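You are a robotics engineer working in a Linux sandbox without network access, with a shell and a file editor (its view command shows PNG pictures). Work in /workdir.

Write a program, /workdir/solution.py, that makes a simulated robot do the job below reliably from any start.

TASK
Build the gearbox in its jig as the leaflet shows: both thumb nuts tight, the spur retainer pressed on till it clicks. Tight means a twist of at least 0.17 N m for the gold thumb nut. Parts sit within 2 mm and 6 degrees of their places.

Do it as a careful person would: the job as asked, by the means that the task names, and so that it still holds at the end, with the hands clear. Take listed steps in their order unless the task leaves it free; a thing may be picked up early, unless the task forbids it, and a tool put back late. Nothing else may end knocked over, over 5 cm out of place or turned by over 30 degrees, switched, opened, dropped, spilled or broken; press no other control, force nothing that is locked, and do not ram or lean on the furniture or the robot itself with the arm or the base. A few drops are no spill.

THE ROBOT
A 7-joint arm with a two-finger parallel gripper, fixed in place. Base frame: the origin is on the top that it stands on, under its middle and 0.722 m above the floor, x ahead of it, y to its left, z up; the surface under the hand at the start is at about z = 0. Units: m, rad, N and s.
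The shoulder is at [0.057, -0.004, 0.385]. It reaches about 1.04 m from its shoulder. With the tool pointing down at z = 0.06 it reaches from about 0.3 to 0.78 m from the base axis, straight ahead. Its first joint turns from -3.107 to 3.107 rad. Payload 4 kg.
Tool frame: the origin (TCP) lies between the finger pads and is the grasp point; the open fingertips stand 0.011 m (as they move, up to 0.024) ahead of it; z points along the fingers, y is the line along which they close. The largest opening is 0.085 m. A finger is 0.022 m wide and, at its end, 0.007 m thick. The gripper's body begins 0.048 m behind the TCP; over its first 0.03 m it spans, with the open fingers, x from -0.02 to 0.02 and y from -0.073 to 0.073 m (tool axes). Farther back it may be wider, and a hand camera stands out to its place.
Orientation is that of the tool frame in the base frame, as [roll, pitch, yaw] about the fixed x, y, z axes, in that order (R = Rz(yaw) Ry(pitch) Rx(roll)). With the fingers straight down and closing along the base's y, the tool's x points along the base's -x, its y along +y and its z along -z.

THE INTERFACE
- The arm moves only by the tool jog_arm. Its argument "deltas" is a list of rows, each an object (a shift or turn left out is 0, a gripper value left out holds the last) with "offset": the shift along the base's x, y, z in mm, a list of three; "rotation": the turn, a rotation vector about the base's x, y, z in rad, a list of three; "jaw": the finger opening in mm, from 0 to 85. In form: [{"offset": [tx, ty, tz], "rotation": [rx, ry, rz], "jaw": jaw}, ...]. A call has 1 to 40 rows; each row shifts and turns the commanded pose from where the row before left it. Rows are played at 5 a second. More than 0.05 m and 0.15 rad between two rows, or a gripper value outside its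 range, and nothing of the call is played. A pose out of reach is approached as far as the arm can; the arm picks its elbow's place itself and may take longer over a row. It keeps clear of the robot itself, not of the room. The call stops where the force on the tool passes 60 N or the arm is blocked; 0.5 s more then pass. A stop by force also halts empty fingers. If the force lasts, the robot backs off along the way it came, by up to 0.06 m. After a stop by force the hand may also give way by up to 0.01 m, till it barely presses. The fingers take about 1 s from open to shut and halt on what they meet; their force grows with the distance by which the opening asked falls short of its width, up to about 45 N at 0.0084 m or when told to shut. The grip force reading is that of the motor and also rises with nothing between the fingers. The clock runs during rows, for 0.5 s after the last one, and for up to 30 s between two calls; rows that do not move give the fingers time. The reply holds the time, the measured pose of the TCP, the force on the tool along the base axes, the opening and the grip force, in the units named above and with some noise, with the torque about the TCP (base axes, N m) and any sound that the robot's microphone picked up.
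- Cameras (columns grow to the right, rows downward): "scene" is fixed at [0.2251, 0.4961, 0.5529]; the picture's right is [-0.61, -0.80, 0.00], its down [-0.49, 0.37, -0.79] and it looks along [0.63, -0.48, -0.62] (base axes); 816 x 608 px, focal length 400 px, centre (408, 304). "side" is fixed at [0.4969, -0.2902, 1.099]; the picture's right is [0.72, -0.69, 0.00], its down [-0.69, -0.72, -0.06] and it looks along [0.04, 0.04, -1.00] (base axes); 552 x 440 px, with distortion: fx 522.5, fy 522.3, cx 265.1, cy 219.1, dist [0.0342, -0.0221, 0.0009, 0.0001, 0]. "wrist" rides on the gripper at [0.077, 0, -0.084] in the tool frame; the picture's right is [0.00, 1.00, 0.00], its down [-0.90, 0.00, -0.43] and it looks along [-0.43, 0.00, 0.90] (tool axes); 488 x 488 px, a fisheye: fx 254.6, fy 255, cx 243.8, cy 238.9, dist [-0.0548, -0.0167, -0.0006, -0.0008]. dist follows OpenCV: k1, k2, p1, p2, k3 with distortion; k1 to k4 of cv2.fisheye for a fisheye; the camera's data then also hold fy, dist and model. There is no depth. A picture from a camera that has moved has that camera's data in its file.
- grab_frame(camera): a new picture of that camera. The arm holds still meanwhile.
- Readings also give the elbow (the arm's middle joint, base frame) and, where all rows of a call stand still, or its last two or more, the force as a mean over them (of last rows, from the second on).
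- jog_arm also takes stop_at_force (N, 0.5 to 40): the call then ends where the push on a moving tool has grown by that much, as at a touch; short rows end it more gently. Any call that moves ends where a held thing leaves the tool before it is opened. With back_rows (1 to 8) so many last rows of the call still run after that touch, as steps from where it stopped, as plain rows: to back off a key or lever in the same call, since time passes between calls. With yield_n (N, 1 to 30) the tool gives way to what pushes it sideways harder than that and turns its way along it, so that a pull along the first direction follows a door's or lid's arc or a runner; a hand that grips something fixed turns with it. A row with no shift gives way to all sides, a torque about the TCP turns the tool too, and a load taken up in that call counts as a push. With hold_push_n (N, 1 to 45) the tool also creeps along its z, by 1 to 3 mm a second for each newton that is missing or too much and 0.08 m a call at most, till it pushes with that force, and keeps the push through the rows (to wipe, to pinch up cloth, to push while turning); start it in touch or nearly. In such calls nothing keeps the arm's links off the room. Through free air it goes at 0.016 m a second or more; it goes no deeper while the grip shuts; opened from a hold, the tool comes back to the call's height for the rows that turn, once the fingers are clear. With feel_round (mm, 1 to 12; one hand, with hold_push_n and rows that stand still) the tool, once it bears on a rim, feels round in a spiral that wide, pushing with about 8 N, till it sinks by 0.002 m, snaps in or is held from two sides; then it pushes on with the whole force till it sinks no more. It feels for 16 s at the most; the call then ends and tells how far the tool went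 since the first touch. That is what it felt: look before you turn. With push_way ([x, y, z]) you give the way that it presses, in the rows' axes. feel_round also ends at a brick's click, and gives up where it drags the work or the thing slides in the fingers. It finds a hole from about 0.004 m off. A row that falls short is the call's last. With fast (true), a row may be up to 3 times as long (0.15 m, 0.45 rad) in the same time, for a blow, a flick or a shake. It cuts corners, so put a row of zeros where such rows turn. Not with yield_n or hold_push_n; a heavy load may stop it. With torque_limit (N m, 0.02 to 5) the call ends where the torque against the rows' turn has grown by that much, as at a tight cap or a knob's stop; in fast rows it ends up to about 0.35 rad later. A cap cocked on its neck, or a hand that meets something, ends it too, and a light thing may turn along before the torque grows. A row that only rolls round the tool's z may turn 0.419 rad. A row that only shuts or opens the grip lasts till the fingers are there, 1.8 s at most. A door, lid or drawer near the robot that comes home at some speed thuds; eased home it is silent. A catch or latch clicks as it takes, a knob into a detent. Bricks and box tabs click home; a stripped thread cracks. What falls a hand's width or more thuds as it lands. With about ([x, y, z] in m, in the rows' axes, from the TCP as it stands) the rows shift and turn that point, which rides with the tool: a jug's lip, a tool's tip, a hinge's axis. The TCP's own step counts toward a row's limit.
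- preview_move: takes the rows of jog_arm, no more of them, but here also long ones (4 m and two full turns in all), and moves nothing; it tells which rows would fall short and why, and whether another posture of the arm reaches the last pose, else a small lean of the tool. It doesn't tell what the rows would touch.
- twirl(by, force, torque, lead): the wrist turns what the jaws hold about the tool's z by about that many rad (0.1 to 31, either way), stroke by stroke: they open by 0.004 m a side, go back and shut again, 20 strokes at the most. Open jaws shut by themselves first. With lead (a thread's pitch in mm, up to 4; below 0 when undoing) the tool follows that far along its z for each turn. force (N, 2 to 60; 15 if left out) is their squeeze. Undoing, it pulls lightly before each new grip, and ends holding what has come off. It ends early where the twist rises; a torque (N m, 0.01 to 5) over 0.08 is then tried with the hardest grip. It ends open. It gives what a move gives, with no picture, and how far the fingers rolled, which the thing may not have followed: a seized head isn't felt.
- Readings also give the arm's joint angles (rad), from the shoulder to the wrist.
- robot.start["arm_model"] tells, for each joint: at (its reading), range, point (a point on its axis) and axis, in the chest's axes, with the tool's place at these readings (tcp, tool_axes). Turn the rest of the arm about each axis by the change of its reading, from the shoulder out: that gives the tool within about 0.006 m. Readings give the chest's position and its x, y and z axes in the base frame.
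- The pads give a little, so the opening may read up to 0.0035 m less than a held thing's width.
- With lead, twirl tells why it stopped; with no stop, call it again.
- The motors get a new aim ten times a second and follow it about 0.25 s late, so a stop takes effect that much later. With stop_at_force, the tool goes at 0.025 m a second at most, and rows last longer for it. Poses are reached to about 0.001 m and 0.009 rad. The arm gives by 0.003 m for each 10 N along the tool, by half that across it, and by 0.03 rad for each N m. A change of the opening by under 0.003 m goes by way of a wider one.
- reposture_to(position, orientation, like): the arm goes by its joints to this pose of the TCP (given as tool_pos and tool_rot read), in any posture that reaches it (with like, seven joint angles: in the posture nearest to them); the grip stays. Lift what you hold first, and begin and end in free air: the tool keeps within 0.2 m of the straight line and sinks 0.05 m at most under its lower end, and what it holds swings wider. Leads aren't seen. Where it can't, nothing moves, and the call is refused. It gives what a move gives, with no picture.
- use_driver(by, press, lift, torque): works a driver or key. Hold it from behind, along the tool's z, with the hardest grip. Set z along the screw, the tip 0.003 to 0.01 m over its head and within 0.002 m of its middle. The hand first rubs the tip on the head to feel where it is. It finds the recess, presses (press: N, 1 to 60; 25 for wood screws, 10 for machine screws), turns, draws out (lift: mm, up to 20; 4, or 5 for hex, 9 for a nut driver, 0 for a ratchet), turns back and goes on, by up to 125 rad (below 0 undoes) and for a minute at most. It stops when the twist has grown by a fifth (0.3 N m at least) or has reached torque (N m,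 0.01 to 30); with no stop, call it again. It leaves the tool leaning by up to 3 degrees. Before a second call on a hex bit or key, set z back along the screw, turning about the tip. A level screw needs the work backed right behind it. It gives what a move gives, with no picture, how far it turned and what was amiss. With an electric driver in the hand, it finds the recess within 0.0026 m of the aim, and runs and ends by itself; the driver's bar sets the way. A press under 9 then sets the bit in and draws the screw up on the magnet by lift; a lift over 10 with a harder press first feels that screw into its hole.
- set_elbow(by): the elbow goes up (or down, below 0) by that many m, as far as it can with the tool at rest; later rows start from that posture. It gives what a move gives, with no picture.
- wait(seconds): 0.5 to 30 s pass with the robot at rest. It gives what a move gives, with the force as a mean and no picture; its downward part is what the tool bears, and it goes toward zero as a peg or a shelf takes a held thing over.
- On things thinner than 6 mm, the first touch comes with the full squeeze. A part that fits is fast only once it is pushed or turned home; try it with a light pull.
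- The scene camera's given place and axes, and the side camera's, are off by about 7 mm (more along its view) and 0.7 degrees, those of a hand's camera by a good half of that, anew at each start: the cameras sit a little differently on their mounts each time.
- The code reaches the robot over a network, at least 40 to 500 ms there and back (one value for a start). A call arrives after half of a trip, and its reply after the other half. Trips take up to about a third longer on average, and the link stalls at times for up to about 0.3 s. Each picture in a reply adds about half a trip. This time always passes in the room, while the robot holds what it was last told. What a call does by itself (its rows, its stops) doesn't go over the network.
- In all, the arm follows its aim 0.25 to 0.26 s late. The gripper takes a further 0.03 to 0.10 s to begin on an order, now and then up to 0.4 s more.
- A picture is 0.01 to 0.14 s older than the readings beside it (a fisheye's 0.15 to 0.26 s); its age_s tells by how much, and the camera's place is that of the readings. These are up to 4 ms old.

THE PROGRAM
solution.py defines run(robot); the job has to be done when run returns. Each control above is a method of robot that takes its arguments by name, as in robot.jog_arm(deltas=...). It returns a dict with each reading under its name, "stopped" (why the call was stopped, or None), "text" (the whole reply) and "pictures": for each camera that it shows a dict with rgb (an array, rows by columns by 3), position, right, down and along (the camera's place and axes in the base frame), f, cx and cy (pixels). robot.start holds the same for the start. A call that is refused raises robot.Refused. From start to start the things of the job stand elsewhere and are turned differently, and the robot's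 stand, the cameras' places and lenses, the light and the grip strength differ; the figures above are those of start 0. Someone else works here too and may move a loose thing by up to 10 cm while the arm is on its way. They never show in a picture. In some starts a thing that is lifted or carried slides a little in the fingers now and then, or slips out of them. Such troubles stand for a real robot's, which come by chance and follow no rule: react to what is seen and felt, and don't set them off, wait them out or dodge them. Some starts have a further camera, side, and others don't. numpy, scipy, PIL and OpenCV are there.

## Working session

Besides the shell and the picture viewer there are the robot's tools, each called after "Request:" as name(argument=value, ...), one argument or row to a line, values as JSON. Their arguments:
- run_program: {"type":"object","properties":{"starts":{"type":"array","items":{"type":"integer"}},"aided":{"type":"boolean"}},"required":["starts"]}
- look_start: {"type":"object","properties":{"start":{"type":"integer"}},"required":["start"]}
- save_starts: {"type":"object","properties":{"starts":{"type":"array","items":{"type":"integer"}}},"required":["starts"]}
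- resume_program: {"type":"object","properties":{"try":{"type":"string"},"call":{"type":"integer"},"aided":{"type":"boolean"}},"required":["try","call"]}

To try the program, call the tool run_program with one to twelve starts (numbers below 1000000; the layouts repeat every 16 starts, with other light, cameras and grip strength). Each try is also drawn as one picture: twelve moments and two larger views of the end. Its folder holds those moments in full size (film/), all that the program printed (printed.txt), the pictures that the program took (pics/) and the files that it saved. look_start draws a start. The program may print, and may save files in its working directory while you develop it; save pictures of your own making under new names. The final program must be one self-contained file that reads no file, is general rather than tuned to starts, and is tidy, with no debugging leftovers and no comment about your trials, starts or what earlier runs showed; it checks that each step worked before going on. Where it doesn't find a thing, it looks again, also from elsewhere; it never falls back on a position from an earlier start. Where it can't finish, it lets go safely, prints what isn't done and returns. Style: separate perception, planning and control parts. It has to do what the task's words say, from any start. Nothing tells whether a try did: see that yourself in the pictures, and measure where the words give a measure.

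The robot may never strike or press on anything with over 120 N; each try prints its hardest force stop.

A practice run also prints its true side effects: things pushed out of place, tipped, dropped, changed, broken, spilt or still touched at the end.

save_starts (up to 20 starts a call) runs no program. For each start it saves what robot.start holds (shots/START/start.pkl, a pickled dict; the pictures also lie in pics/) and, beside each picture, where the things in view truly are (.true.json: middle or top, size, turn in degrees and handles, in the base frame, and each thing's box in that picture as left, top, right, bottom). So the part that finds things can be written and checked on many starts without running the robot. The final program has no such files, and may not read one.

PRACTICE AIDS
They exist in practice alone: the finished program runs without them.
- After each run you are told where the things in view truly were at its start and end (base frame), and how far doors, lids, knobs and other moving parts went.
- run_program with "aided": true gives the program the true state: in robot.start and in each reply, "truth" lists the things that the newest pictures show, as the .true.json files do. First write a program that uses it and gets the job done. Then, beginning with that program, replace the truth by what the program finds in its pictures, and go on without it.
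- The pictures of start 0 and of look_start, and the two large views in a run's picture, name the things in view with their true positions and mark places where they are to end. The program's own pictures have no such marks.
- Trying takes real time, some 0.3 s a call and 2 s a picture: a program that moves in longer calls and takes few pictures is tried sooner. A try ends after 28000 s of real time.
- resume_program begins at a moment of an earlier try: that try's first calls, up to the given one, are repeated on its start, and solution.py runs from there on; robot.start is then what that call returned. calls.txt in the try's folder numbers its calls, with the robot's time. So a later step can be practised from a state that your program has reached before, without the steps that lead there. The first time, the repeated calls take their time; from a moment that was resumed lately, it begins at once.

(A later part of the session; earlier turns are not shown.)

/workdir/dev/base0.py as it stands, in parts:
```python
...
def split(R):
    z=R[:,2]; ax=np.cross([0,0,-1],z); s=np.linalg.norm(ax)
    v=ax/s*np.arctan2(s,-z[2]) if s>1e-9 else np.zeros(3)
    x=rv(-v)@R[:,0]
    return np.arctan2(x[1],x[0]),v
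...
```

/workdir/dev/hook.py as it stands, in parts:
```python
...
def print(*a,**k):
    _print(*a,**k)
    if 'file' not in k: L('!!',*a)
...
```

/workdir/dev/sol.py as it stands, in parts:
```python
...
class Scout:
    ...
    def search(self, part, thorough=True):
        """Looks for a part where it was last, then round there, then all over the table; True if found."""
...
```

Request:
run_program(
  starts=[108,109,110,111,112,113,114,115,116,117,118,121],
  aided=true,
)

```text
start 108: the program ran to its end; ended at 1448 s after 668 calls; force stops 0; side effects: none; picture: runs/028_start108/film.png
truly, at the start (base frame, m): gearbox case middle [0.324, -0.536, 0.026], turned 66.0 degrees; small red bearing middle [0.215, -0.338, 0.004], turned -32.0 degrees; large blue bearing middle [0.368, -0.304, 0.004], turned 29.0 degrees; small red bearing middle [0.293, -0.296, 0.004], turned 62.0 degrees; large blue bearing middle [0.136, -0.352, 0.004], turned -79.0 degrees; idler pin middle [0.142, -0.488, 0.011], turned 77.0 degrees; top shaft middle [0.273, -0.349, 0.031], turned -147.0 degrees; differential gear middle [0.031, -0.759, 0.021], turned -160.0 degrees; idler gear middle [0.256, -0.824, 0.006], turned -141.0 degrees; gearbox cover middle [-0.001, -0.41, 0.016], turned -79.0 degrees; slipper plate middle [0.107, -0.759, 0.004], turned -107.0 degrees; yellow spur gear middle [0.042, -0.609, 0.004], turned 39.0 degrees; gold thumb nut middle [0.131, -0.816, 0.006], turned 47.0 degrees; gold thumb nut middle [0.075, -0.463, 0.006], turned -18.0 degrees; spur retainer middle [0.234, -0.269, 0.007], turned 18.0 degrees
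truly, at the end (base frame, m): gearbox case middle [0.195, -0.541, 0.038], turned -90.0 degrees; small red bearing middle [0.194, -0.507, 0.025], turned -60.0 degrees; large blue bearing middle [0.195, -0.574, 0.052], turned 28.0 degrees; small red bearing middle [0.194, -0.507, 0.052], turned 60.0 degrees; large blue bearing middle [0.195, -0.574, 0.025], turned -97.0 degrees; idler pin middle [0.195, -0.534, 0.032], turned 90.0 degrees; top shaft middle [0.194, -0.507, 0.052], turned -146.0 degrees; differential gear middle [0.195, -0.573, 0.042], turned -164.0 degrees; idler gear middle [0.195, -0.534, 0.035], turned -142.0 degrees; gearbox cover middle [0.195, -0.541, 0.036], turned -90.0 degrees; slipper plate middle [0.194, -0.507, 0.06], turned -111.0 degrees; yellow spur gear middle [0.194, -0.507, 0.068], turned 85.0 degrees; gold thumb nut middle [0.195, -0.464, 0.054], turned 45.0 degrees; gold thumb nut middle [0.195, -0.618, 0.054], turned -75.0 degrees; spur retainer middle [0.194, -0.507, 0.079], turned 21.0 degrees; gearbox leaflet middle [0.511, -0.49, 0.133], turned -88.0 degrees
The gearbox is built.

start 109: the program ran to its end; ended at 1494 s after 629 calls; force stops 0; side effects: none; picture: runs/028_start109/film.png
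truly, at the start (base frame, m): gearbox case middle [0.422, 0.292, 0.026], turned -77.0 degrees; small red bearing middle [0.172, 0.315, 0.004], turned 55.0 degrees; large blue bearing middle [0.37, 0.493, 0.004], turned -168.0 degrees; small red bearing middle [0.186, 0.544, 0.004], turned -40.0 degrees; large blue bearing middle [0.22, 0.333, 0.004], turned 84.0 degrees; idler pin middle [0.305, 0.102, 0.011], turned -14.0 degrees; top shaft middle [0.197, 0.22, 0.031], turned 76.0 degrees; differential gear middle [0.211, 0.046, 0.021], turned 62.0 degrees; idler gear middle [0.254, -0.052, 0.006], turned -16.0 degrees; gearbox cover middle [0.446, 0.489, 0.016], turned 88.0 degrees; slipper plate middle [0.1, 0.295, 0.004], turned 72.0 degrees; yellow spur gear middle [0.328, 0.025, 0.004], turned 170.0 degrees; gold thumb nut middle [0.4, -0.075, 0.006], turned -32.0 degrees; gold thumb nut middle [0.197, -0.076, 0.006], turned -40.0 degrees; spur retainer middle [0.388, 0.618, 0.007], turned 112.0 degrees; new rotor middle [0.365, 0.715, 0.057], turned -90.0 degrees
truly, at the end (base frame, m): gearbox case middle [0.295, 0.259, 0.038], turned -91.0 degrees; small red bearing middle [0.295, 0.293, 0.025], turned 4.0 degrees; large blue bearing middle [0.294, 0.226, 0.052], turned -153.0 degrees; small red bearing middle [0.295, 0.293, 0.052], turned -32.0 degrees; large blue bearing middle [0.294, 0.226, 0.025], turned 119.0 degrees; idler pin middle [0.294, 0.266, 0.032], turned -3.0 degrees; top shaft middle [0.295, 0.293, 0.052], turned 77.0 degrees; differential gear middle [0.294, 0.226, 0.042], turned 38.0 degrees; idler gear middle [0.294, 0.266, 0.035], turned 67.0 degrees; gearbox cover middle [0.294, 0.259, 0.036], turned -91.0 degrees; slipper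 plate middle [0.295, 0.293, 0.06], turned 72.0 degrees; yellow spur gear middle [0.295, 0.293, 0.068], turned 168.0 degrees; gold thumb nut middle [0.296, 0.336, 0.054], turned -56.0 degrees; gold thumb nut middle [0.293, 0.182, 0.054], turned -31.0 degrees; spur retainer middle [0.295, 0.293, 0.079], turned 116.0 degrees; gearbox leaflet middle [0.603, 0.261, 0.133], turned -89.0 degrees
The gearbox is built.

start 110: the program ran to its end; ended at 1340 s after 613 calls; force stops 0; side effects: none; picture: runs/028_start110/film.png
truly, at the start (base frame, m): gearbox case middle [0.684, -0.064, 0.026], turned -44.0 degrees; small red bearing middle [0.365, -0.296, 0.004], turned 61.0 degrees; large blue bearing middle [0.717, -0.275, 0.004], turned -126.0 degrees; small red bearing middle [0.403, 0.014, 0.004], turned 129.0 degrees; large blue bearing middle [0.409, -0.083, 0.004], turned 87.0 degrees; top shaft middle [0.545, -0.495, 0.031], turned 116.0 degrees; differential gear middle [0.788, -0.324, 0.021], turned 17.0 degrees; idler gear middle [0.68, -0.333, 0.006], turned 109.0 degrees; gearbox cover middle [0.51, 0.078, 0.016], turned -178.0 degrees; slipper plate middle [0.824, -0.448, 0.004], turned -128.0 degrees; yellow spur gear middle [0.697, -0.436, 0.004], turned -134.0 degrees; gold thumb nut middle [0.49, -0.27, 0.006], turned 112.0 degrees; gold thumb nut middle [0.463, -0.222, 0.006], turned 79.0 degrees; spur retainer middle [0.28, -0.168, 0.007], turned 145.0 degrees
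truly, at the end (base frame, m): gearbox case middle [0.591, -0.175, 0.038], turned -45.0 degrees; small red bearing middle [0.568, -0.15, 0.025], turned 41.0 degrees; large blue bearing middle [0.614, -0.198, 0.025], turned -134.0 degrees; small red bearing middle [0.568, -0.151, 0.052], turned 127.0 degrees; large blue bearing middle [0.615, -0.198, 0.052], turned 122.0 degrees; top shaft middle [0.568, -0.151, 0.052], turned 120.0 degrees; differential gear middle [0.615, -0.198, 0.042], turned -8.0 degrees; idler gear middle [0.587, -0.17, 0.035], turned 59.0 degrees; gearbox cover middle [0.592, -0.175, 0.036], turned -45.0 degrees; slipper plate middle [0.568, -0.151, 0.06], turned -123.0 degrees; yellow spur gear middle [0.568, -0.151, 0.068], turned -135.0 degrees; gold thumb nut middle [0.537, -0.12, 0.054], turned 86.0 degrees; gold thumb nut middle [0.645, -0.23, 0.054], turned 83.0 degrees; spur retainer middle [0.568, -0.151, 0.079], turned 148.0 degrees; gearbox leaflet middle [0.791, 0.081, 0.133], turned -44.0 degrees
The gearbox is built.

start 111: the program ran to its end; ended at 1333 s after 637 calls; force stops 0; side effects: none; picture: runs/028_start111/film.png
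truly, at the start (base frame, m): gearbox case middle [0.587, -0.019, 0.026], turned -49.0 degrees; small red bearing middle [0.529, -0.288, 0.004], turned 146.0 degrees; large blue bearing middle [0.303, -0.021, 0.004], turned -91.0 degrees; small red bearing middle [0.731, -0.061, 0.004], turned 88.0 degrees; large blue bearing middle [0.379, 0.01, 0.004], turned 52.0 degrees; idler pin middle [0.429, -0.184, 0.011], turned 178.0 degrees; top shaft middle [0.413, -0.272, 0.031], turned -133.0 degrees; differential gear middle [0.67, -0.218, 0.021], turned 155.0 degrees; idler gear middle [0.785, -0.341, 0.006], turned -115.0 degrees; gearbox cover middle [0.238, -0.171, 0.016], turned 105.0 degrees; slipper plate middle [0.456, -0.001, 0.004], turned 38.0 degrees; yellow spur gear middle [0.476, -0.243, 0.004], turned 19.0 degrees; gold thumb nut middle [0.717, -0.444, 0.006], turned -144.0 degrees; gold thumb nut middle [0.644, -0.382, 0.006], turned -34.0 degrees; spur retainer middle [0.377, -0.092, 0.007], turned 135.0 degrees; new rotor middle [0.283, 0.233, 0.057], turned -45.0 degrees
truly, at the end (base frame, m): gearbox case middle [0.556, -0.138, 0.038], turned -44.0 degrees; small red bearing middle [0.532, -0.114, 0.025], turned 125.0 degrees; large blue bearing middle [0.58, -0.162, 0.052], turned -92.0 degrees; small red bearing middle [0.532, -0.114, 0.052], turned 89.0 degrees; large blue bearing middle [0.58, -0.162, 0.025], turned 46.0 degrees; top shaft middle [0.532, -0.114, 0.052], turned -126.0 degrees; differential gear middle [0.58, -0.162, 0.042], turned 158.0 degrees; idler gear middle [0.552, -0.133, 0.035], turned -124.0 degrees; gearbox cover middle [0.557, -0.138, 0.036], turned -44.0 degrees; slipper plate middle [0.532, -0.114, 0.06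], turned 34.0 degrees; yellow spur gear middle [0.532, -0.114, 0.068], turned 65.0 degrees; gold thumb nut middle [0.501, -0.084, 0.054], turned -137.0 degrees; gold thumb nut middle [0.611, -0.192, 0.054], turned -43.0 degrees; spur retainer middle [0.532, -0.114, 0.079], turned 138.0 degrees; gearbox leaflet middle [0.84, 0.026, 0.133], turned -46.0 degrees
The gearbox is built.

start 112: the program ran to its end; ended at 1342 s after 629 calls; force stops 0; side effects: none; picture: runs/028_start112/film.png
truly, at the start (base frame, m): gearbox case middle [0.661, -0.125, 0.026], turned -28.0 degrees; small red bearing middle [0.529, -0.005, 0.004], turned -92.0 degrees; large blue bearing middle [0.34, -0.088, 0.004], turned 179.0 degrees; small red bearing middle [0.347, -0.026, 0.004], turned -150.0 degrees; large blue bearing middle [0.495, -0.24, 0.004], turned 83.0 degrees; idler pin middle [0.583, -0.036, 0.011], turned -126.0 degrees; top shaft middle [0.72, -0.465, 0.031], turned -32.0 degrees; differential gear middle [0.716, -0.358, 0.021], turned -55.0 degrees; idler gear middle [0.617, -0.43, 0.006], turned 4.0 degrees; gearbox cover middle [0.447, 0.082, 0.016], turned -50.0 degrees; slipper plate middle [0.591, -0.317, 0.004], turned -59.0 degrees; yellow spur gear middle [0.749, -0.269, 0.004], turned 108.0 degrees; gold thumb nut middle [0.553, -0.442, 0.006], turned -175.0 degrees; gold thumb nut middle [0.991, -0.21, 0.006], turned 83.0 degrees; spur retainer middle [0.423, -0.093, 0.007], turned -64.0 degrees; new rotor middle [0.318, 0.198, 0.057], turned -45.0 degrees
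truly, at the end (base frame, m): gearbox case middle [0.591, -0.174, 0.038], turned -45.0 degrees; small red bearing middle [0.568, -0.15, 0.025], turned -101.0 degrees; large blue bearing middle [0.615, -0.198, 0.052], turned -174.0 degrees; small red bearing middle [0.568, -0.15, 0.052], turned -152.0 degrees; large blue bearing middle [0.614, -0.198, 0.025], turned 84.0 degrees; idler pin middle [0.586, -0.169, 0.032], turned -131.0 degrees; top shaft middle [0.568, -0.15, 0.052], turned 6.0 degrees; differential gear middle [0.615, -0.198, 0.042], turned -57.0 degrees; idler gear middle [0.586, -0.169, 0.035], turned 52.0 degrees; gearbox cover middle [0.592, -0.174, 0.036], turned -45.0 degrees; slipper plate middle [0.568, -0.15, 0.06], turned -34.0 degrees; yellow spur gear middle [0.568, -0.15, 0.068], turned 103.0 degrees; gold thumb nut middle [0.646, -0.228, 0.054], turned 124.0 degrees; gold thumb nut middle [0.537, -0.119, 0.054], turned 22.0 degrees; spur retainer middle [0.568, -0.15, 0.079], turned -65.0 degrees; gearbox leaflet middle [0.802, 0.038, 0.133], turned -39.0 degrees
The gearbox is built.

start 113: the program ran to its end; ended at 1645 s after 751 calls; force stops 0; side effects: none; picture: runs/028_start113/film.png
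truly, at the start (base frame, m): gearbox case middle [0.142, 0.614, 0.026], turned 45.0 degrees; small red bearing middle [0.221, 0.328, 0.004], turned 161.0 degrees; large blue bearing middle [0.171, 0.287, 0.004], turned -69.0 degrees; small red bearing middle [0.05, 0.271, 0.004], turned 104.0 degrees; large blue bearing middle [0.039, 0.393, 0.004], turned 73.0 degrees; idler pin middle [0.141, 0.494, 0.011], turned 146.0 degrees; top shaft middle [0.136, 0.393, 0.031], turned 98.0 degrees; differential gear middle [0.386, 0.666, 0.021], turned -54.0 degrees; idler gear middle [0.25, 0.398, 0.006], turned 52.0 degrees; gearbox cover middle [0.268, 0.242, 0.016], turned -121.0 degrees; slipper plate middle [0.421, 0.542, 0.004], turned 136.0 degrees; yellow spur gear middle [0.417, 0.74, 0.004], turned -41.0 degrees; gold thumb nut middle [0.481, 0.472, 0.006], turned -71.0 degrees; gold thumb nut middle [0.31, 0.655, 0.006], turned -98.0 degrees; spur retainer middle [-0.017, 0.254, 0.007], turned -76.0 degrees; gearbox leaflet middle [0.054, 0.765, 0.133], turned 48.0 degrees
truly, at the end (base frame, m): gearbox case middle [0.245, 0.52, 0.038], turned 44.0 degrees; small red bearing middle [0.221, 0.496, 0.025], turned 135.0 degrees; large blue bearing middle [0.268, 0.543, 0.052], turned -66.0 degrees; small red bearing middle [0.22, 0.497, 0.052], turned 103.0 degrees; large blue bearing middle [0.269, 0.543, 0.025], turned 70.0 degrees; idler pin middle [0.24, 0.515, 0.032], turned 147.0 degrees; top shaft middle [0.221, 0.497, 0.052], turned 101.0 degrees; differential gear middle [0.268, 0.543, 0.042], turned -49.0 degrees; idler gear middle [0.24, 0.515, 0.035], turned 138.0 degrees; gearbox cover middle [0.245, 0.52, 0.036], turned 44.0 degrees; slipper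 plate middle [0.22, 0.497, 0.06], turned 132.0 degrees; yellow spur gear middle [0.22, 0.497, 0.068], turned -33.0 degrees; gold thumb nut middle [0.19, 0.466, 0.054], turned -101.0 degrees; gold thumb nut middle [0.3, 0.574, 0.054], turned -146.0 degrees; spur retainer middle [0.221, 0.497, 0.079], turned -110.0 degrees; gearbox leaflet middle [0.054, 0.765, 0.133], turned 48.0 degrees
gearbox case: reposture_to was refused: it found no way there; nothing moved
gearbox case: reposture_to was refused: it found no way there; nothing moved
gearbox case: reposture_to was refused: it found no way there; nothing moved
gearbox case: reposture_to was refused: it found no way there; nothing moved
gearbox case: reposture_to was refused: it found no way there; nothing moved
idler pin: there is no room to take hold of it
idler pin: there is no room to take hold of it
idler pin: there is no room to take hold of it
The gearbox is built.

start 114: the program ran to its end; ended at 1417 s after 678 calls; force stops 0; side effects: none; picture: runs/028_start114/film.png
truly, at the start (base frame, m): gearbox case middle [0.65, -0.198, 0.026], turned -24.0 degrees; small red bearing middle [0.395, -0.243, 0.004], turned 91.0 degrees; large blue bearing middle [0.299, -0.196, 0.004], turned -94.0 degrees; small red bearing middle [0.309, -0.395, 0.004], turned -169.0 degrees; large blue bearing middle [0.424, -0.192, 0.004], turned 33.0 degrees; idler pin middle [0.719, -0.294, 0.011], turned 115.0 degrees; top shaft middle [0.634, -0.52, 0.031], turned 56.0 degrees; differential gear middle [0.801, -0.468, 0.021], turned 52.0 degrees; idler gear middle [0.623, -0.456, 0.006], turned 59.0 degrees; gearbox cover middle [0.472, -0.047, 0.016], turned 148.0 degrees; slipper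 plate middle [0.849, -0.533, 0.004], turned 36.0 degrees; yellow spur gear middle [0.525, -0.488, 0.004], turned 135.0 degrees; gold thumb nut middle [0.498, -0.336, 0.006], turned -115.0 degrees; gold thumb nut middle [0.725, -0.34, 0.006], turned 11.0 degrees; spur retainer middle [0.433, -0.368, 0.007], turned -147.0 degrees; new rotor middle [0.318, 0.057, 0.057], turned -45.0 degrees
truly, at the end (base frame, m): gearbox case middle [0.591, -0.315, 0.038], turned -45.0 degrees; small red bearing middle [0.566, -0.291, 0.025], turned 45.0 degrees; large blue bearing middle [0.614, -0.339, 0.052], turned -117.0 degrees; small red bearing middle [0.566, -0.291, 0.052], turned 170.0 degrees; large blue bearing middle [0.614, -0.339, 0.025], turned 14.0 degrees; top shaft middle [0.566, -0.291, 0.052], turned 61.0 degrees; differential gear middle [0.614, -0.339, 0.042], turned 54.0 degrees; idler gear middle [0.586, -0.311, 0.035], turned 118.0 degrees; gearbox cover middle [0.591, -0.316, 0.036], turned -45.0 degrees; slipper plate middle [0.566, -0.291, 0.06], turned -139.0 degrees; yellow spur gear middle [0.566, -0.291, 0.068], turned 131.0 degrees; gold thumb nut middle [0.645, -0.37, 0.054], turned -172.0 degrees; gold thumb nut middle [0.536, -0.261, 0.054], turned -50.0 degrees; spur retainer middle [0.566, -0.291, 0.079], turned -142.0 degrees; gearbox leaflet middle [0.843, -0.121, 0.133], turned -44.0 degrees
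The gearbox is built.

start 115: the program ran to its end; ended at 1489 s after 651 calls; force stops 0; side effects: none; picture: runs/028_start115/film.png
truly, at the start (base frame, m): gearbox case middle [0.079, -0.648, 0.026], turned -153.0 degrees; small red bearing middle [0.329, -0.36, 0.004], turned -104.0 degrees; large blue bearing middle [0.12, -0.362, 0.004], turned 42.0 degrees; small red bearing middle [0.339, -0.434, 0.004], turned 130.0 degrees; large blue bearing middle [0.256, -0.714, 0.004], turned -133.0 degrees; idler pin middle [0.351, -0.537, 0.011], turned -83.0 degrees; top shaft middle [0.274, -0.839, 0.031], turned -75.0 degrees; differential gear middle [0.311, -0.595, 0.021], turned -104.0 degrees; idler gear middle [0.312, -0.692, 0.006], turned 27.0 degrees; gearbox cover middle [0.26, -0.263, 0.016], turned -172.0 degrees; slipper plate middle [0.062, -0.43, 0.004], turned -96.0 degrees; yellow spur gear middle [0.176, -0.791, 0.004], turned -14.0 degrees; gold thumb nut middle [0.199, -0.695, 0.006], turned -108.0 degrees; gold thumb nut middle [0.156, -0.491, 0.006], turned 20.0 degrees; spur retainer middle [0.096, -0.307, 0.007], turned -95.0 degrees
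truly, at the end (base frame, m): gearbox case middle [0.246, -0.541, 0.038], turned -89.0 degrees; small red bearing middle [0.245, -0.507, 0.052], turned -90.0 degrees; large blue bearing middle [0.247, -0.574, 0.052], turned 19.0 degrees; small red bearing middle [0.245, -0.507, 0.025], turned 125.0 degrees; large blue bearing middle [0.246, -0.574, 0.025], turned -128.0 degrees; idler pin middle [0.245, -0.534, 0.032], turned -86.0 degrees; top shaft middle [0.245, -0.507, 0.052], turned -52.0 degrees; differential gear middle [0.246, -0.574, 0.042], turned -95.0 degrees; idler gear middle [0.245, -0.534, 0.035], turned 122.0 degrees; gearbox cover middle [0.246, -0.541, 0.036], turned -89.0 degrees; slipper plate middle [0.245, -0.507, 0.06], turned -137.0 degrees; yellow spur gear middle [0.245, -0.507, 0.068], turned 17.0 degrees; gold thumb nut middle [0.245, -0.464, 0.054], turned -131.0 degrees; gold thumb nut middle [0.247, -0.618, 0.054], turned -35.0 degrees; spur retainer middle [0.245, -0.507, 0.079], turned -99.0 degrees; gearbox leaflet middle [0.527, -0.661, 0.133], turned -83.0 degrees
The gearbox is built.

start 116: the program ran to its end; ended at 1359 s after 610 calls; force stops 0; side effects: none; picture: runs/028_start116/film.png
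truly, at the start (base frame, m): gearbox case middle [0.561, 0.057, 0.026], turned -36.0 degrees; small red bearing middle [0.351, 0.067, 0.004], turned -34.0 degrees; large blue bearing middle [0.637, -0.04, 0.004], turned -27.0 degrees; small red bearing middle [0.493, -0.193, 0.004], turned 66.0 degrees; large blue bearing middle [0.365, -0.195, 0.004], turned 106.0 degrees; idler pin middle [0.85, -0.145, 0.011], turned -158.0 degrees; top shaft middle [0.427, -0.163, 0.031], turned -137.0 degrees; differential gear middle [0.65, -0.059, 0.021], turned 43.0 degrees; idler gear middle [0.705, -0.337, 0.006], turned -17.0 degrees; gearbox cover middle [0.392, 0.191, 0.016], turned 97.0 degrees; slipper plate middle [0.407, -0.011, 0.004], turned 11.0 degrees; yellow spur gear middle [0.541, -0.326, 0.004], turned 85.0 degrees; gold thumb nut middle [0.744, -0.262, 0.006], turned -178.0 degrees; gold thumb nut middle [0.674, -0.221, 0.006], turned 110.0 degrees; spur retainer middle [0.222, -0.162, 0.007], turned 120.0 degrees; new rotor middle [0.247, 0.269, 0.057], turned -45.0 degrees
truly, at the end (base frame, m): gearbox case middle [0.52, -0.103, 0.038], turned -45.0 degrees; small red bearing middle [0.496, -0.078, 0.052], turned -24.0 degrees; large blue bearing middle [0.544, -0.126, 0.052], turned -46.0 degrees; small red bearing middle [0.496, -0.078, 0.025], turned 101.0 degrees; large blue bearing middle [0.544, -0.126, 0.025], turned 115.0 degrees; idler pin middle [0.515, -0.098, 0.032], turned 169.0 degrees; top shaft middle [0.497, -0.078, 0.052], turned -133.0 degrees; differential gear middle [0.544, -0.126, 0.042], turned 6.0 degrees; idler gear middle [0.515, -0.097, 0.035], turned -41.0 degrees; gearbox cover middle [0.52, -0.102, 0.036], turned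 -45.0 degrees; slipper plate middle [0.496, -0.078, 0.06], turned 14.0 degrees; yellow spur gear middle [0.496, -0.078, 0.068], turned 50.0 degrees; gold thumb nut middle [0.466, -0.049, 0.054], turned 159.0 degrees; gold thumb nut middle [0.575, -0.157, 0.054], turned 57.0 degrees; spur retainer middle [0.497, -0.078, 0.079], turned 125.0 degrees; gearbox leaflet middle [0.761, 0.104, 0.133], turned -47.0 degrees
large blue bearing: it slipped out of the fingers
The gearbox is built.

start 117: the program ran to its end; ended at 1800 s after 759 calls; force stops 0; side effects: none; picture: runs/028_start117/film.png
truly, at the start (base frame, m): gearbox case middle [0.724, -0.12, 0.026], turned -41.0 degrees; small red bearing middle [0.342, -0.196, 0.004], turned -129.0 degrees; large blue bearing middle [0.52, 0.117, 0.004], turned -146.0 degrees; small red bearing middle [0.54, -0.258, 0.004], turned -40.0 degrees; large blue bearing middle [0.372, -0.327, 0.004], turned -112.0 degrees; idler pin middle [0.494, -0.233, 0.011], turned -106.0 degrees; top shaft middle [0.509, -0.315, 0.031], turned 123.0 degrees; differential gear middle [0.799, -0.28, 0.021], turned -72.0 degrees; idler gear middle [0.58, -0.44, 0.006], turned 119.0 degrees; gearbox cover middle [0.455, -0.01, 0.016], turned 108.0 degrees; slipper plate middle [0.789, -0.553, 0.004], turned 102.0 degrees; yellow spur gear middle [0.745, -0.424, 0.004], turned -16.0 degrees; gold thumb nut middle [0.683, -0.532, 0.006], turned -121.0 degrees; gold thumb nut middle [0.573, -0.366, 0.006], turned 90.0 degrees; spur retainer middle [0.455, -0.28, 0.007], turned 150.0 degrees; gearbox leaflet middle [0.889, -0.072, 0.133], turned -44.0 degrees
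truly, at the end (base frame, m): gearbox case middle [0.626, -0.21, 0.038], turned -46.0 degrees; small red bearing middle [0.601, -0.185, 0.052], turned -133.0 degrees; large blue bearing middle [0.648, -0.233, 0.052], turned -144.0 degrees; small red bearing middle [0.602, -0.185, 0.025], turned -56.0 degrees; large blue bearing middle [0.649, -0.233, 0.025], turned -119.0 degrees; idler pin middle [0.621, -0.205, 0.032], turned -101.0 degrees; top shaft middle [0.602, -0.185, 0.052], turned 118.0 degrees; differential gear middle [0.649, -0.233, 0.042], turned -81.0 degrees; idler gear middle [0.621, -0.204, 0.035], turned 179.0 degrees; gearbox cover middle [0.626, -0.21, 0.036], turned -45.0 degrees; slipper plate middle [0.601, -0.185, 0.06], turned 107.0 degrees; yellow spur gear middle [0.601, -0.185, 0.068], turned -13.0 degrees; gold thumb nut middle [0.572, -0.155, 0.054], turned -83.0 degrees; gold thumb nut middle [0.68, -0.265, 0.054], turned 54.0 degrees; spur retainer middle [0.602, -0.185, 0.079], turned 156.0 degrees; gearbox leaflet middle [0.889, -0.072, 0.133], turned -44.0 degrees
idler pin: it slipped out of the fingers
differential gear: the differential gear is not where it was seen
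gold thumb nut: it slipped out of the fingers
The gearbox is built.

start 118: the program ran to its end; ended at 1297 s after 633 calls; force stops 0; side effects: none; picture: runs/028_start118/film.png
truly, at the start (base frame, m): gearbox case middle [0.332, -0.467, 0.026], turned -87.0 degrees; small red bearing middle [-0.028, -0.384, 0.004], turned 115.0 degrees; large blue bearing middle [0.276, -0.274, 0.004], turned -149.0 degrees; small red bearing middle [0.266, -0.41, 0.004], turned -175.0 degrees; large blue bearing middle [-0.002, -0.315, 0.004], turned 174.0 degrees; idler pin middle [0.177, -0.843, 0.011], turned -134.0 degrees; top shaft middle [0.262, -0.521, 0.031], turned 139.0 degrees; differential gear middle [0.417, -0.764, 0.021], turned -92.0 degrees; idler gear middle [0.243, -0.782, 0.006], turned -93.0 degrees; gearbox cover middle [0.184, -0.263, 0.016], turned 109.0 degrees; slipper plate middle [0.127, -0.777, 0.004], turned 63.0 degrees; yellow spur gear middle [-0.003, -0.515, 0.004], turned 41.0 degrees; gold thumb nut middle [0.095, -0.517, 0.006], turned 61.0 degrees; gold thumb nut middle [0.179, -0.675, 0.006], turned 158.0 degrees; spur retainer middle [0.048, -0.403, 0.007], turned 156.0 degrees; gearbox leaflet middle [0.492, -0.496, 0.133], turned -90.0 degrees
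truly, at the end (base frame, m): gearbox case middle [0.196, -0.491, 0.038], turned -90.0 degrees; small red bearing middle [0.196, -0.457, 0.052], turned 104.0 degrees; large blue bearing middle [0.196, -0.524, 0.025], turned -171.0 degrees; small red bearing middle [0.195, -0.457, 0.025], turned 138.0 degrees; large blue bearing middle [0.196, -0.524, 0.052], turned -167.0 degrees; idler pin middle [0.196, -0.484, 0.032], turned -133.0 degrees; top shaft middle [0.195, -0.457, 0.052], turned 135.0 degrees; differential gear middle [0.196, -0.524, 0.042], turned -121.0 degrees; idler gear middle [0.196, -0.484, 0.035], turned -90.0 degrees; gearbox cover middle [0.196, -0.491, 0.036], turned -90.0 degrees; slipper plate middle [0.195, -0.457, 0.06], turned 64.0 degrees; yellow spur gear middle [0.195, -0.457, 0.068], turned 44.0 degrees; gold thumb nut middle [0.196, -0.568, 0.054], turned 42.0 degrees; gold thumb nut middle [0.195, -0.414, 0.054], turned 133.0 degrees; spur retainer middle [0.195, -0.457, 0.079], turned 154.0 degrees; gearbox leaflet middle [0.492, -0.496, 0.133], turned -90.0 degrees
The gearbox is built.

start 121: the program ran to its end; ended at 1493 s after 714 calls; force stops 0; side effects: none; picture: runs/028_start121/film.png
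truly, at the start (base frame, m): gearbox case middle [0.419, 0.238, 0.026], turned 112.0 degrees; small red bearing middle [0.357, 0.465, 0.004], turned -78.0 degrees; large blue bearing middle [0.163, 0.197, 0.004], turned 128.0 degrees; small red bearing middle [0.138, 0.417, 0.004], turned 151.0 degrees; large blue bearing middle [0.18, 0.324, 0.004], turned 105.0 degrees; idler pin middle [0.221, 0.181, 0.011], turned 67.0 degrees; top shaft middle [0.329, -0.019, 0.008], turned 93.0 degrees; differential gear middle [0.299, 0.087, 0.021], turned -3.0 degrees; idler gear middle [0.133, 0.13, 0.006], turned 138.0 degrees; gearbox cover middle [0.381, 0.561, 0.016], turned -27.0 degrees; slipper plate middle [0.225, 0.061, 0.004], turned 40.0 degrees; yellow spur gear middle [0.251, -0.065, 0.004], turned 16.0 degrees; gold thumb nut middle [0.354, 0.085, 0.006], turned -124.0 degrees; gold thumb nut middle [0.176, -0.028, 0.006], turned -144.0 degrees; spur retainer middle [0.192, 0.379, 0.007], turned -108.0 degrees; gearbox leaflet middle [0.609, 0.259, 0.133], turned -88.0 degrees
truly, at the end (base frame, m): gearbox case middle [0.296, 0.259, 0.038], turned -90.0 degrees; small red bearing middle [0.295, 0.293, 0.025], turned -136.0 degrees; large blue bearing middle [0.296, 0.226, 0.052], turned 125.0 degrees; small red bearing middle [0.295, 0.293, 0.052], turned 165.0 degrees; large blue bearing middle [0.296, 0.226, 0.025], turned 83.0 degrees; idler pin middle [0.296, 0.266, 0.032], turned 63.0 degrees; top shaft middle [0.295, 0.293, 0.052], turned 103.0 degrees; differential gear middle [0.296, 0.226, 0.042], turned 54.0 degrees; idler gear middle [0.296, 0.265, 0.035], turned -173.0 degrees; gearbox cover middle [0.296, 0.259, 0.036], turned -90.0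 degrees; slipper plate middle [0.295, 0.293, 0.06], turned 50.0 degrees; yellow spur gear middle [0.295, 0.293, 0.068], turned 6.0 degrees; gold thumb nut middle [0.296, 0.182, 0.054], turned -154.0 degrees; gold thumb nut middle [0.295, 0.336, 0.054], turned 108.0 degrees; spur retainer middle [0.295, 0.293, 0.079], turned -109.0 degrees; gearbox leaflet middle [0.609, 0.259, 0.133], turned -88.0 degrees
gold thumb nut: it slipped out of the fingers
The gearbox is built.
```

```bash
cd /workdir; awk '/===== 4 /{exit} 1' runs/028_start113/log.txt | grep -v through | cut -c1-200 | grep -v "gearbox #\|check_seated"; grep -h ">> twirl" runs/028_*/log.txt | sed -e 's/.*fingers rolled: //; s/ F \[[^]]*\]//; s/stopped: the twist at the wrist //; s/\] the twist.*/]/' | python -c "
import sys,re
R=[]
for l in sys.stdin:
    m=re.search(r'q7 (\S+)->(\S+) moved \[(.*?)\]',l); mv=[float(x) for x in m[3].split()]
    R.append((float(m[1]),float(m[2]),mv,l.split(' q7')[0]))
for r in sorted(R):
    if abs(r[0])>2.78 or abs(r[1])>2.95 or (r[2][0]**2+r[2][1]**2)>8: print(r)
print(len(R))
"
```

```text
  42.1   REFUSED reposture_to [0.04761024929073058, 0.42411544319735756, 0.326] it found no way there; nothing moved
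  42.1   REFUSED reposture_to [0.029435053161989737, 0.45958843302914265, 0.326] it found no way there; nothing moved
  42.1   REFUSED reposture_to [0.045613935941092164, 0.38430733479047413, 0.326] it found no way there; nothing moved
  83.5 mapped jig [244.6 520.3  12. ] 44.8 bare 0 cpu 8
 128.9  inspect #20 differential gear True guess [385.8 665.1  14. ] 0.00 | differential gear s0.57 at [385.7 665.5  21. ] tilt 0 ERR [-0.3 -0.5  0. ] ttilt 0
 141.6  inspect #22 top shaft True guess [135.4 393.5  14. ] 0.00 | top shaft s0.61 at [136.2 393.5  30.8] tilt 0 ERR [ 0.2  0.5 -0.2] ttilt 0
 151.6  inspect #24 gearbox case True guess [142.4 614.2   4.5] 0.00 | gearbox case s0.46 at [142.1 614.2  25.5] tilt 0 ERR [ 0.1  0.2 -0.5] ttilt 0 dyaw -0.1
 159.2  inspect #26 idler gear True guess [249.4 398.9   6. ] 0.00 | idler gear s0.59 at [250.  398.4   6. ] tilt 0 ERR [-0.   0.4  0. ] ttilt 0
 159.2   REFUSED reposture_to [-0.07375072239790359, 0.37748160471810127, 0.13261083508719623] it found no way there; nothing moved
 189.7  inspect #29 idler pin True guess [-127.3  256.7   11. ] 0.00 | idler pin s0.28 at [-130.9  255.1    3.8] tilt 90 ERR [-271.9 -238.9   -7.2] ttilt 0
 189.7 mapped jig [244.6 520.3  12. ] 44.8 bare 384 cpu 100
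 189.7 ===== 0 gearbox case call 97 cpu 100
 189.7  plan  direct True w 16 lean 0 tip 10.2 q [ 1.4  1.1  0.   1.2 -0.   0.8 -0.7]
 194.4   REFUSED reposture_to [-0.1523, 0.2906, 0.18730000000000002] it found no way there; nothing moved
 194.4 !! gearbox case: reposture_to was refused: it found no way there; nothing moved
 194.4  plan  direct True w 16 lean 0 tip 10.2 q [ 1.4  1.1  0.   1.2 -0.   0.8 -0.7]
 194.4   REFUSED reposture_to [-0.1523, 0.2906, 0.2273] it found no way there; nothing moved
 194.4 !! gearbox case: reposture_to was refused: it found no way there; nothing moved
 194.4  plan  direct True w 16 lean 0 tip 10.2 q [ 1.4  1.1  0.   1.2 -0.   0.8 -0.7]
 194.4   REFUSED reposture_to [-0.1523, 0.2906, 0.25730000000000003] it found no way there; nothing moved
 194.4 !! gearbox case: reposture_to was refused: it found no way there; nothing moved
 194.4  plan  direct True w 16 lean 0 tip 10.2 q [ 1.4  1.1  0.   1.2 -0.   0.8 -0.7]
 194.4   REFUSED reposture_to [-0.1523, 0.2906, 0.2773] it found no way there; nothing moved
 194.4 !! gearbox case: reposture_to was refused: it found no way there; nothing moved
 194.4  plan  direct True w 16 lean 0 tip 10.2 q [ 1.4  1.1  0.   1.2 -0.   0.8 -0.7]
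 194.4   REFUSED reposture_to [-0.0349295634521152, 0.38857223007156705, 0.33] it found no way there; nothing moved
 194.4 !! gearbox case: reposture_to was refused: it found no way there; nothing moved
 194.4  plan  direct True w 16 lean 0 tip 10.2 q [ 1.4  1.1  0.   1.2 -0.   0.8 -0.7]
 202.5   refit #30 confirm True gearbox case s0.52 at [142.  614.4  25.5] tilt 0 ERR [ 0.   0.4 -0.5] ttilt 0 dyaw -0.1
 211.6   grasp True 16 False 16.3 35.5 F [ 0.   0.  -0.2]
 215.7   held #31 swing 0 s0.41  [ 0.6 -0.1  0.5] ttilt 0 dyaw -0.1
 225.5   touch [ 0.1 -0.2  3.4] F [-0.4 -0.2 -1.6]
 234.4 ===== 1 large blue bearing call 130 cpu 106
 234.4  plan  direct True w 28 lean 0 tip 3.0 q [ 1.6  0.9  0.   2.  -0.   0.2  0.2]
 242.3   refit #34 confirm True large blue bearing s0.63 at [ 38.6 392.9   4. ] tilt 0 ERR [-0.4 -0.1  0. ] ttilt 0
 252.9   grasp True 28 False 27.7 36.1 F [-0.1  0.1  0. ]
 266.0   touch [0.4 0.4 3.9] F [ 0.3 -0.6  0.7]
 272.8 ===== 2 small red bearing call 159 cpu 109
 272.8  plan  direct True w 22 lean 0 tip 3.0 q [ 1.1  0.9  0.   2.1 -0.   0.1  0.7]
 279.0   refit #37 confirm True small red bearing s0.59 at [221.1 328.3   4. ] tilt 0 ERR [0.1 0.3 0. ] ttilt 0
 288.9   grasp True 22 False 22.0 35.7 F [ 0.1 -0.2  0.1]
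 301.6   touch [-0.1 -0.9  3.9] F [0.8 0.7 1.2]
 309.4 ===== 3 idler pin call 187 cpu 112
 309.4 !! idler pin: there is no room to take hold of it
 349.3  inspect #42 idler pin True guess [-131.1  255.     3.8] 0.00 | idler pin s0.30 at [-131.5  255.     3.8] tilt 90 ERR [-272.5 -239.    -7.2] ttilt 0
 349.3 !! idler pin: there is no room to take hold of it
 388.2  inspect #45 idler pin True guess [-131.7  255.     3.8] 0.00 | idler pin s0.28 at [-132.9  254.6    3.8] tilt 90 ERR [-273.9 -239.4   -7.2] ttilt 0
 388.2 !! idler pin: there is no room to take hold of it
 433.9  inspect #50 idler pin True guess [-125.5  284.8   11. ] 0.17 | idler pin s0.34 at [-135.7  275.6    3.8] tilt 90 ERR [-276.7 -218.4   -7.2] ttilt 0
 444.2   REFUSED reposture_to [-0.1378, 0.3571, 0.1529] it found no way there; nothing moved
 444.2   REFUSED reposture_to [-0.0008309468670757311, 0.37017435638441054, 0.17] it found no way there; nothing moved
 459.3  inspect #53 idler pin True guess [-132.   280.3    3.8] 0.15 | idler pin s0.34 at [-135.3  274.9    3.8] tilt 90 ERR [-276.3 -219.1   -7.2] ttilt 0
 459.3   REFUSED reposture_to [-0.152, 0.2893, 0.16019999999999998] it found no way there; nothing moved
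 487.5  inspect #56 idler pin False guess [-93.6 250.8  11. ] 0.15 | idler pin s0.23 at [-94.7 244.1   3.8] tilt 90 ERR [-235.7 -249.9   -7.2] ttilt 0
 505.1  inspect #58 idler pin False guess [135.9 609.9  11. ] 0.22 | idler pin s0.02 at [125.9 612.1  10.7] tilt 0 ERR [-15.1 118.1  -0.3] ttilt 0
 518.7  inspect #60 idler pin False guess [219.3 336.4   3.8] 0.20 | idler pin s0.12 at [234.1 348.7  10.7] tilt 0 ERR [  93.1 -145.3   -0.3] ttilt 0
 536.7   REFUSED reposture_to [-0.139, 0.3672, 0.2759] it found no way there; nothing moved
 536.7   REFUSED reposture_to [-0.01754809866707527, 0.33672712657509835, 0.27395318876817637] it found no way there; nothing moved
 536.7   REFUSED reposture_to [-0.029769962884605206, 0.38979655432506805, 0.33] it found no way there; nothing moved
 536.7   REFUSED reposture_to [-0.038832321352673574, 0.3875979518212679, 0.33] it found no way there; nothing moved
 550.4  inspect #62 idler pin False guess [-127.3  256.7   11. ] 0.20 | idler pin s0.22 at [-121.7  255.3   10.7] tilt 0 ERR [-262.7 -238.7   -0.3] ttilt 0
 550.4   REFUSED reposture_to [-0.13670454143746047, 0.327268124241108, 0.166] it found no way there; nothing moved
 621.1  inspect #76 idler pin True guess [141.6 493.5  11. ] 0.17 | idler pin s0.43 at [141.6 493.3  10.7] tilt 0 ERR [ 0.6 -0.7 -0.3] ttilt 0
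 621.1  plan  direct True w 8 lean 0 tip 14.0 q [ 1.4  1.   0.   1.7 -0.   0.5 -2.1]
 630.0   refit #77 confirm True idler pin s0.51 at [141.3 493.8  10.7] tilt 0 ERR [ 0.3 -0.2 -0.3] ttilt 0
 641.7   grasp True 8 False 8.0 35.8 F [ 0.   0.  -0.1]
 655.5   touch [-0.1  0.2  3. ] F [ 0.3  0.7 -0.1]
(-2.85, -0.74, [-1.1, -0.6, -1.6], '6.807 / strokes: 5 / rose to the torque asked for')
(-2.81, -1.09, [-1.4, -0.1, -0.7], '6.685 / strokes: 5 / rose to the torque asked for')
(-2.79, -2.79, [0.1, 0.1, -3.0], '15.708 / strokes: 6')
(-2.76, -3.06, [-0.1, -0.1, -1.2], '10.472 / strokes: 6')
(-2.63, -3.07, [-1.1, 1.1, -1.7], '10.472 / strokes: 6')
(0.52, -2.96, [0.1, -0.5, -2.2], '16.406 / strokes: 6')
74
```

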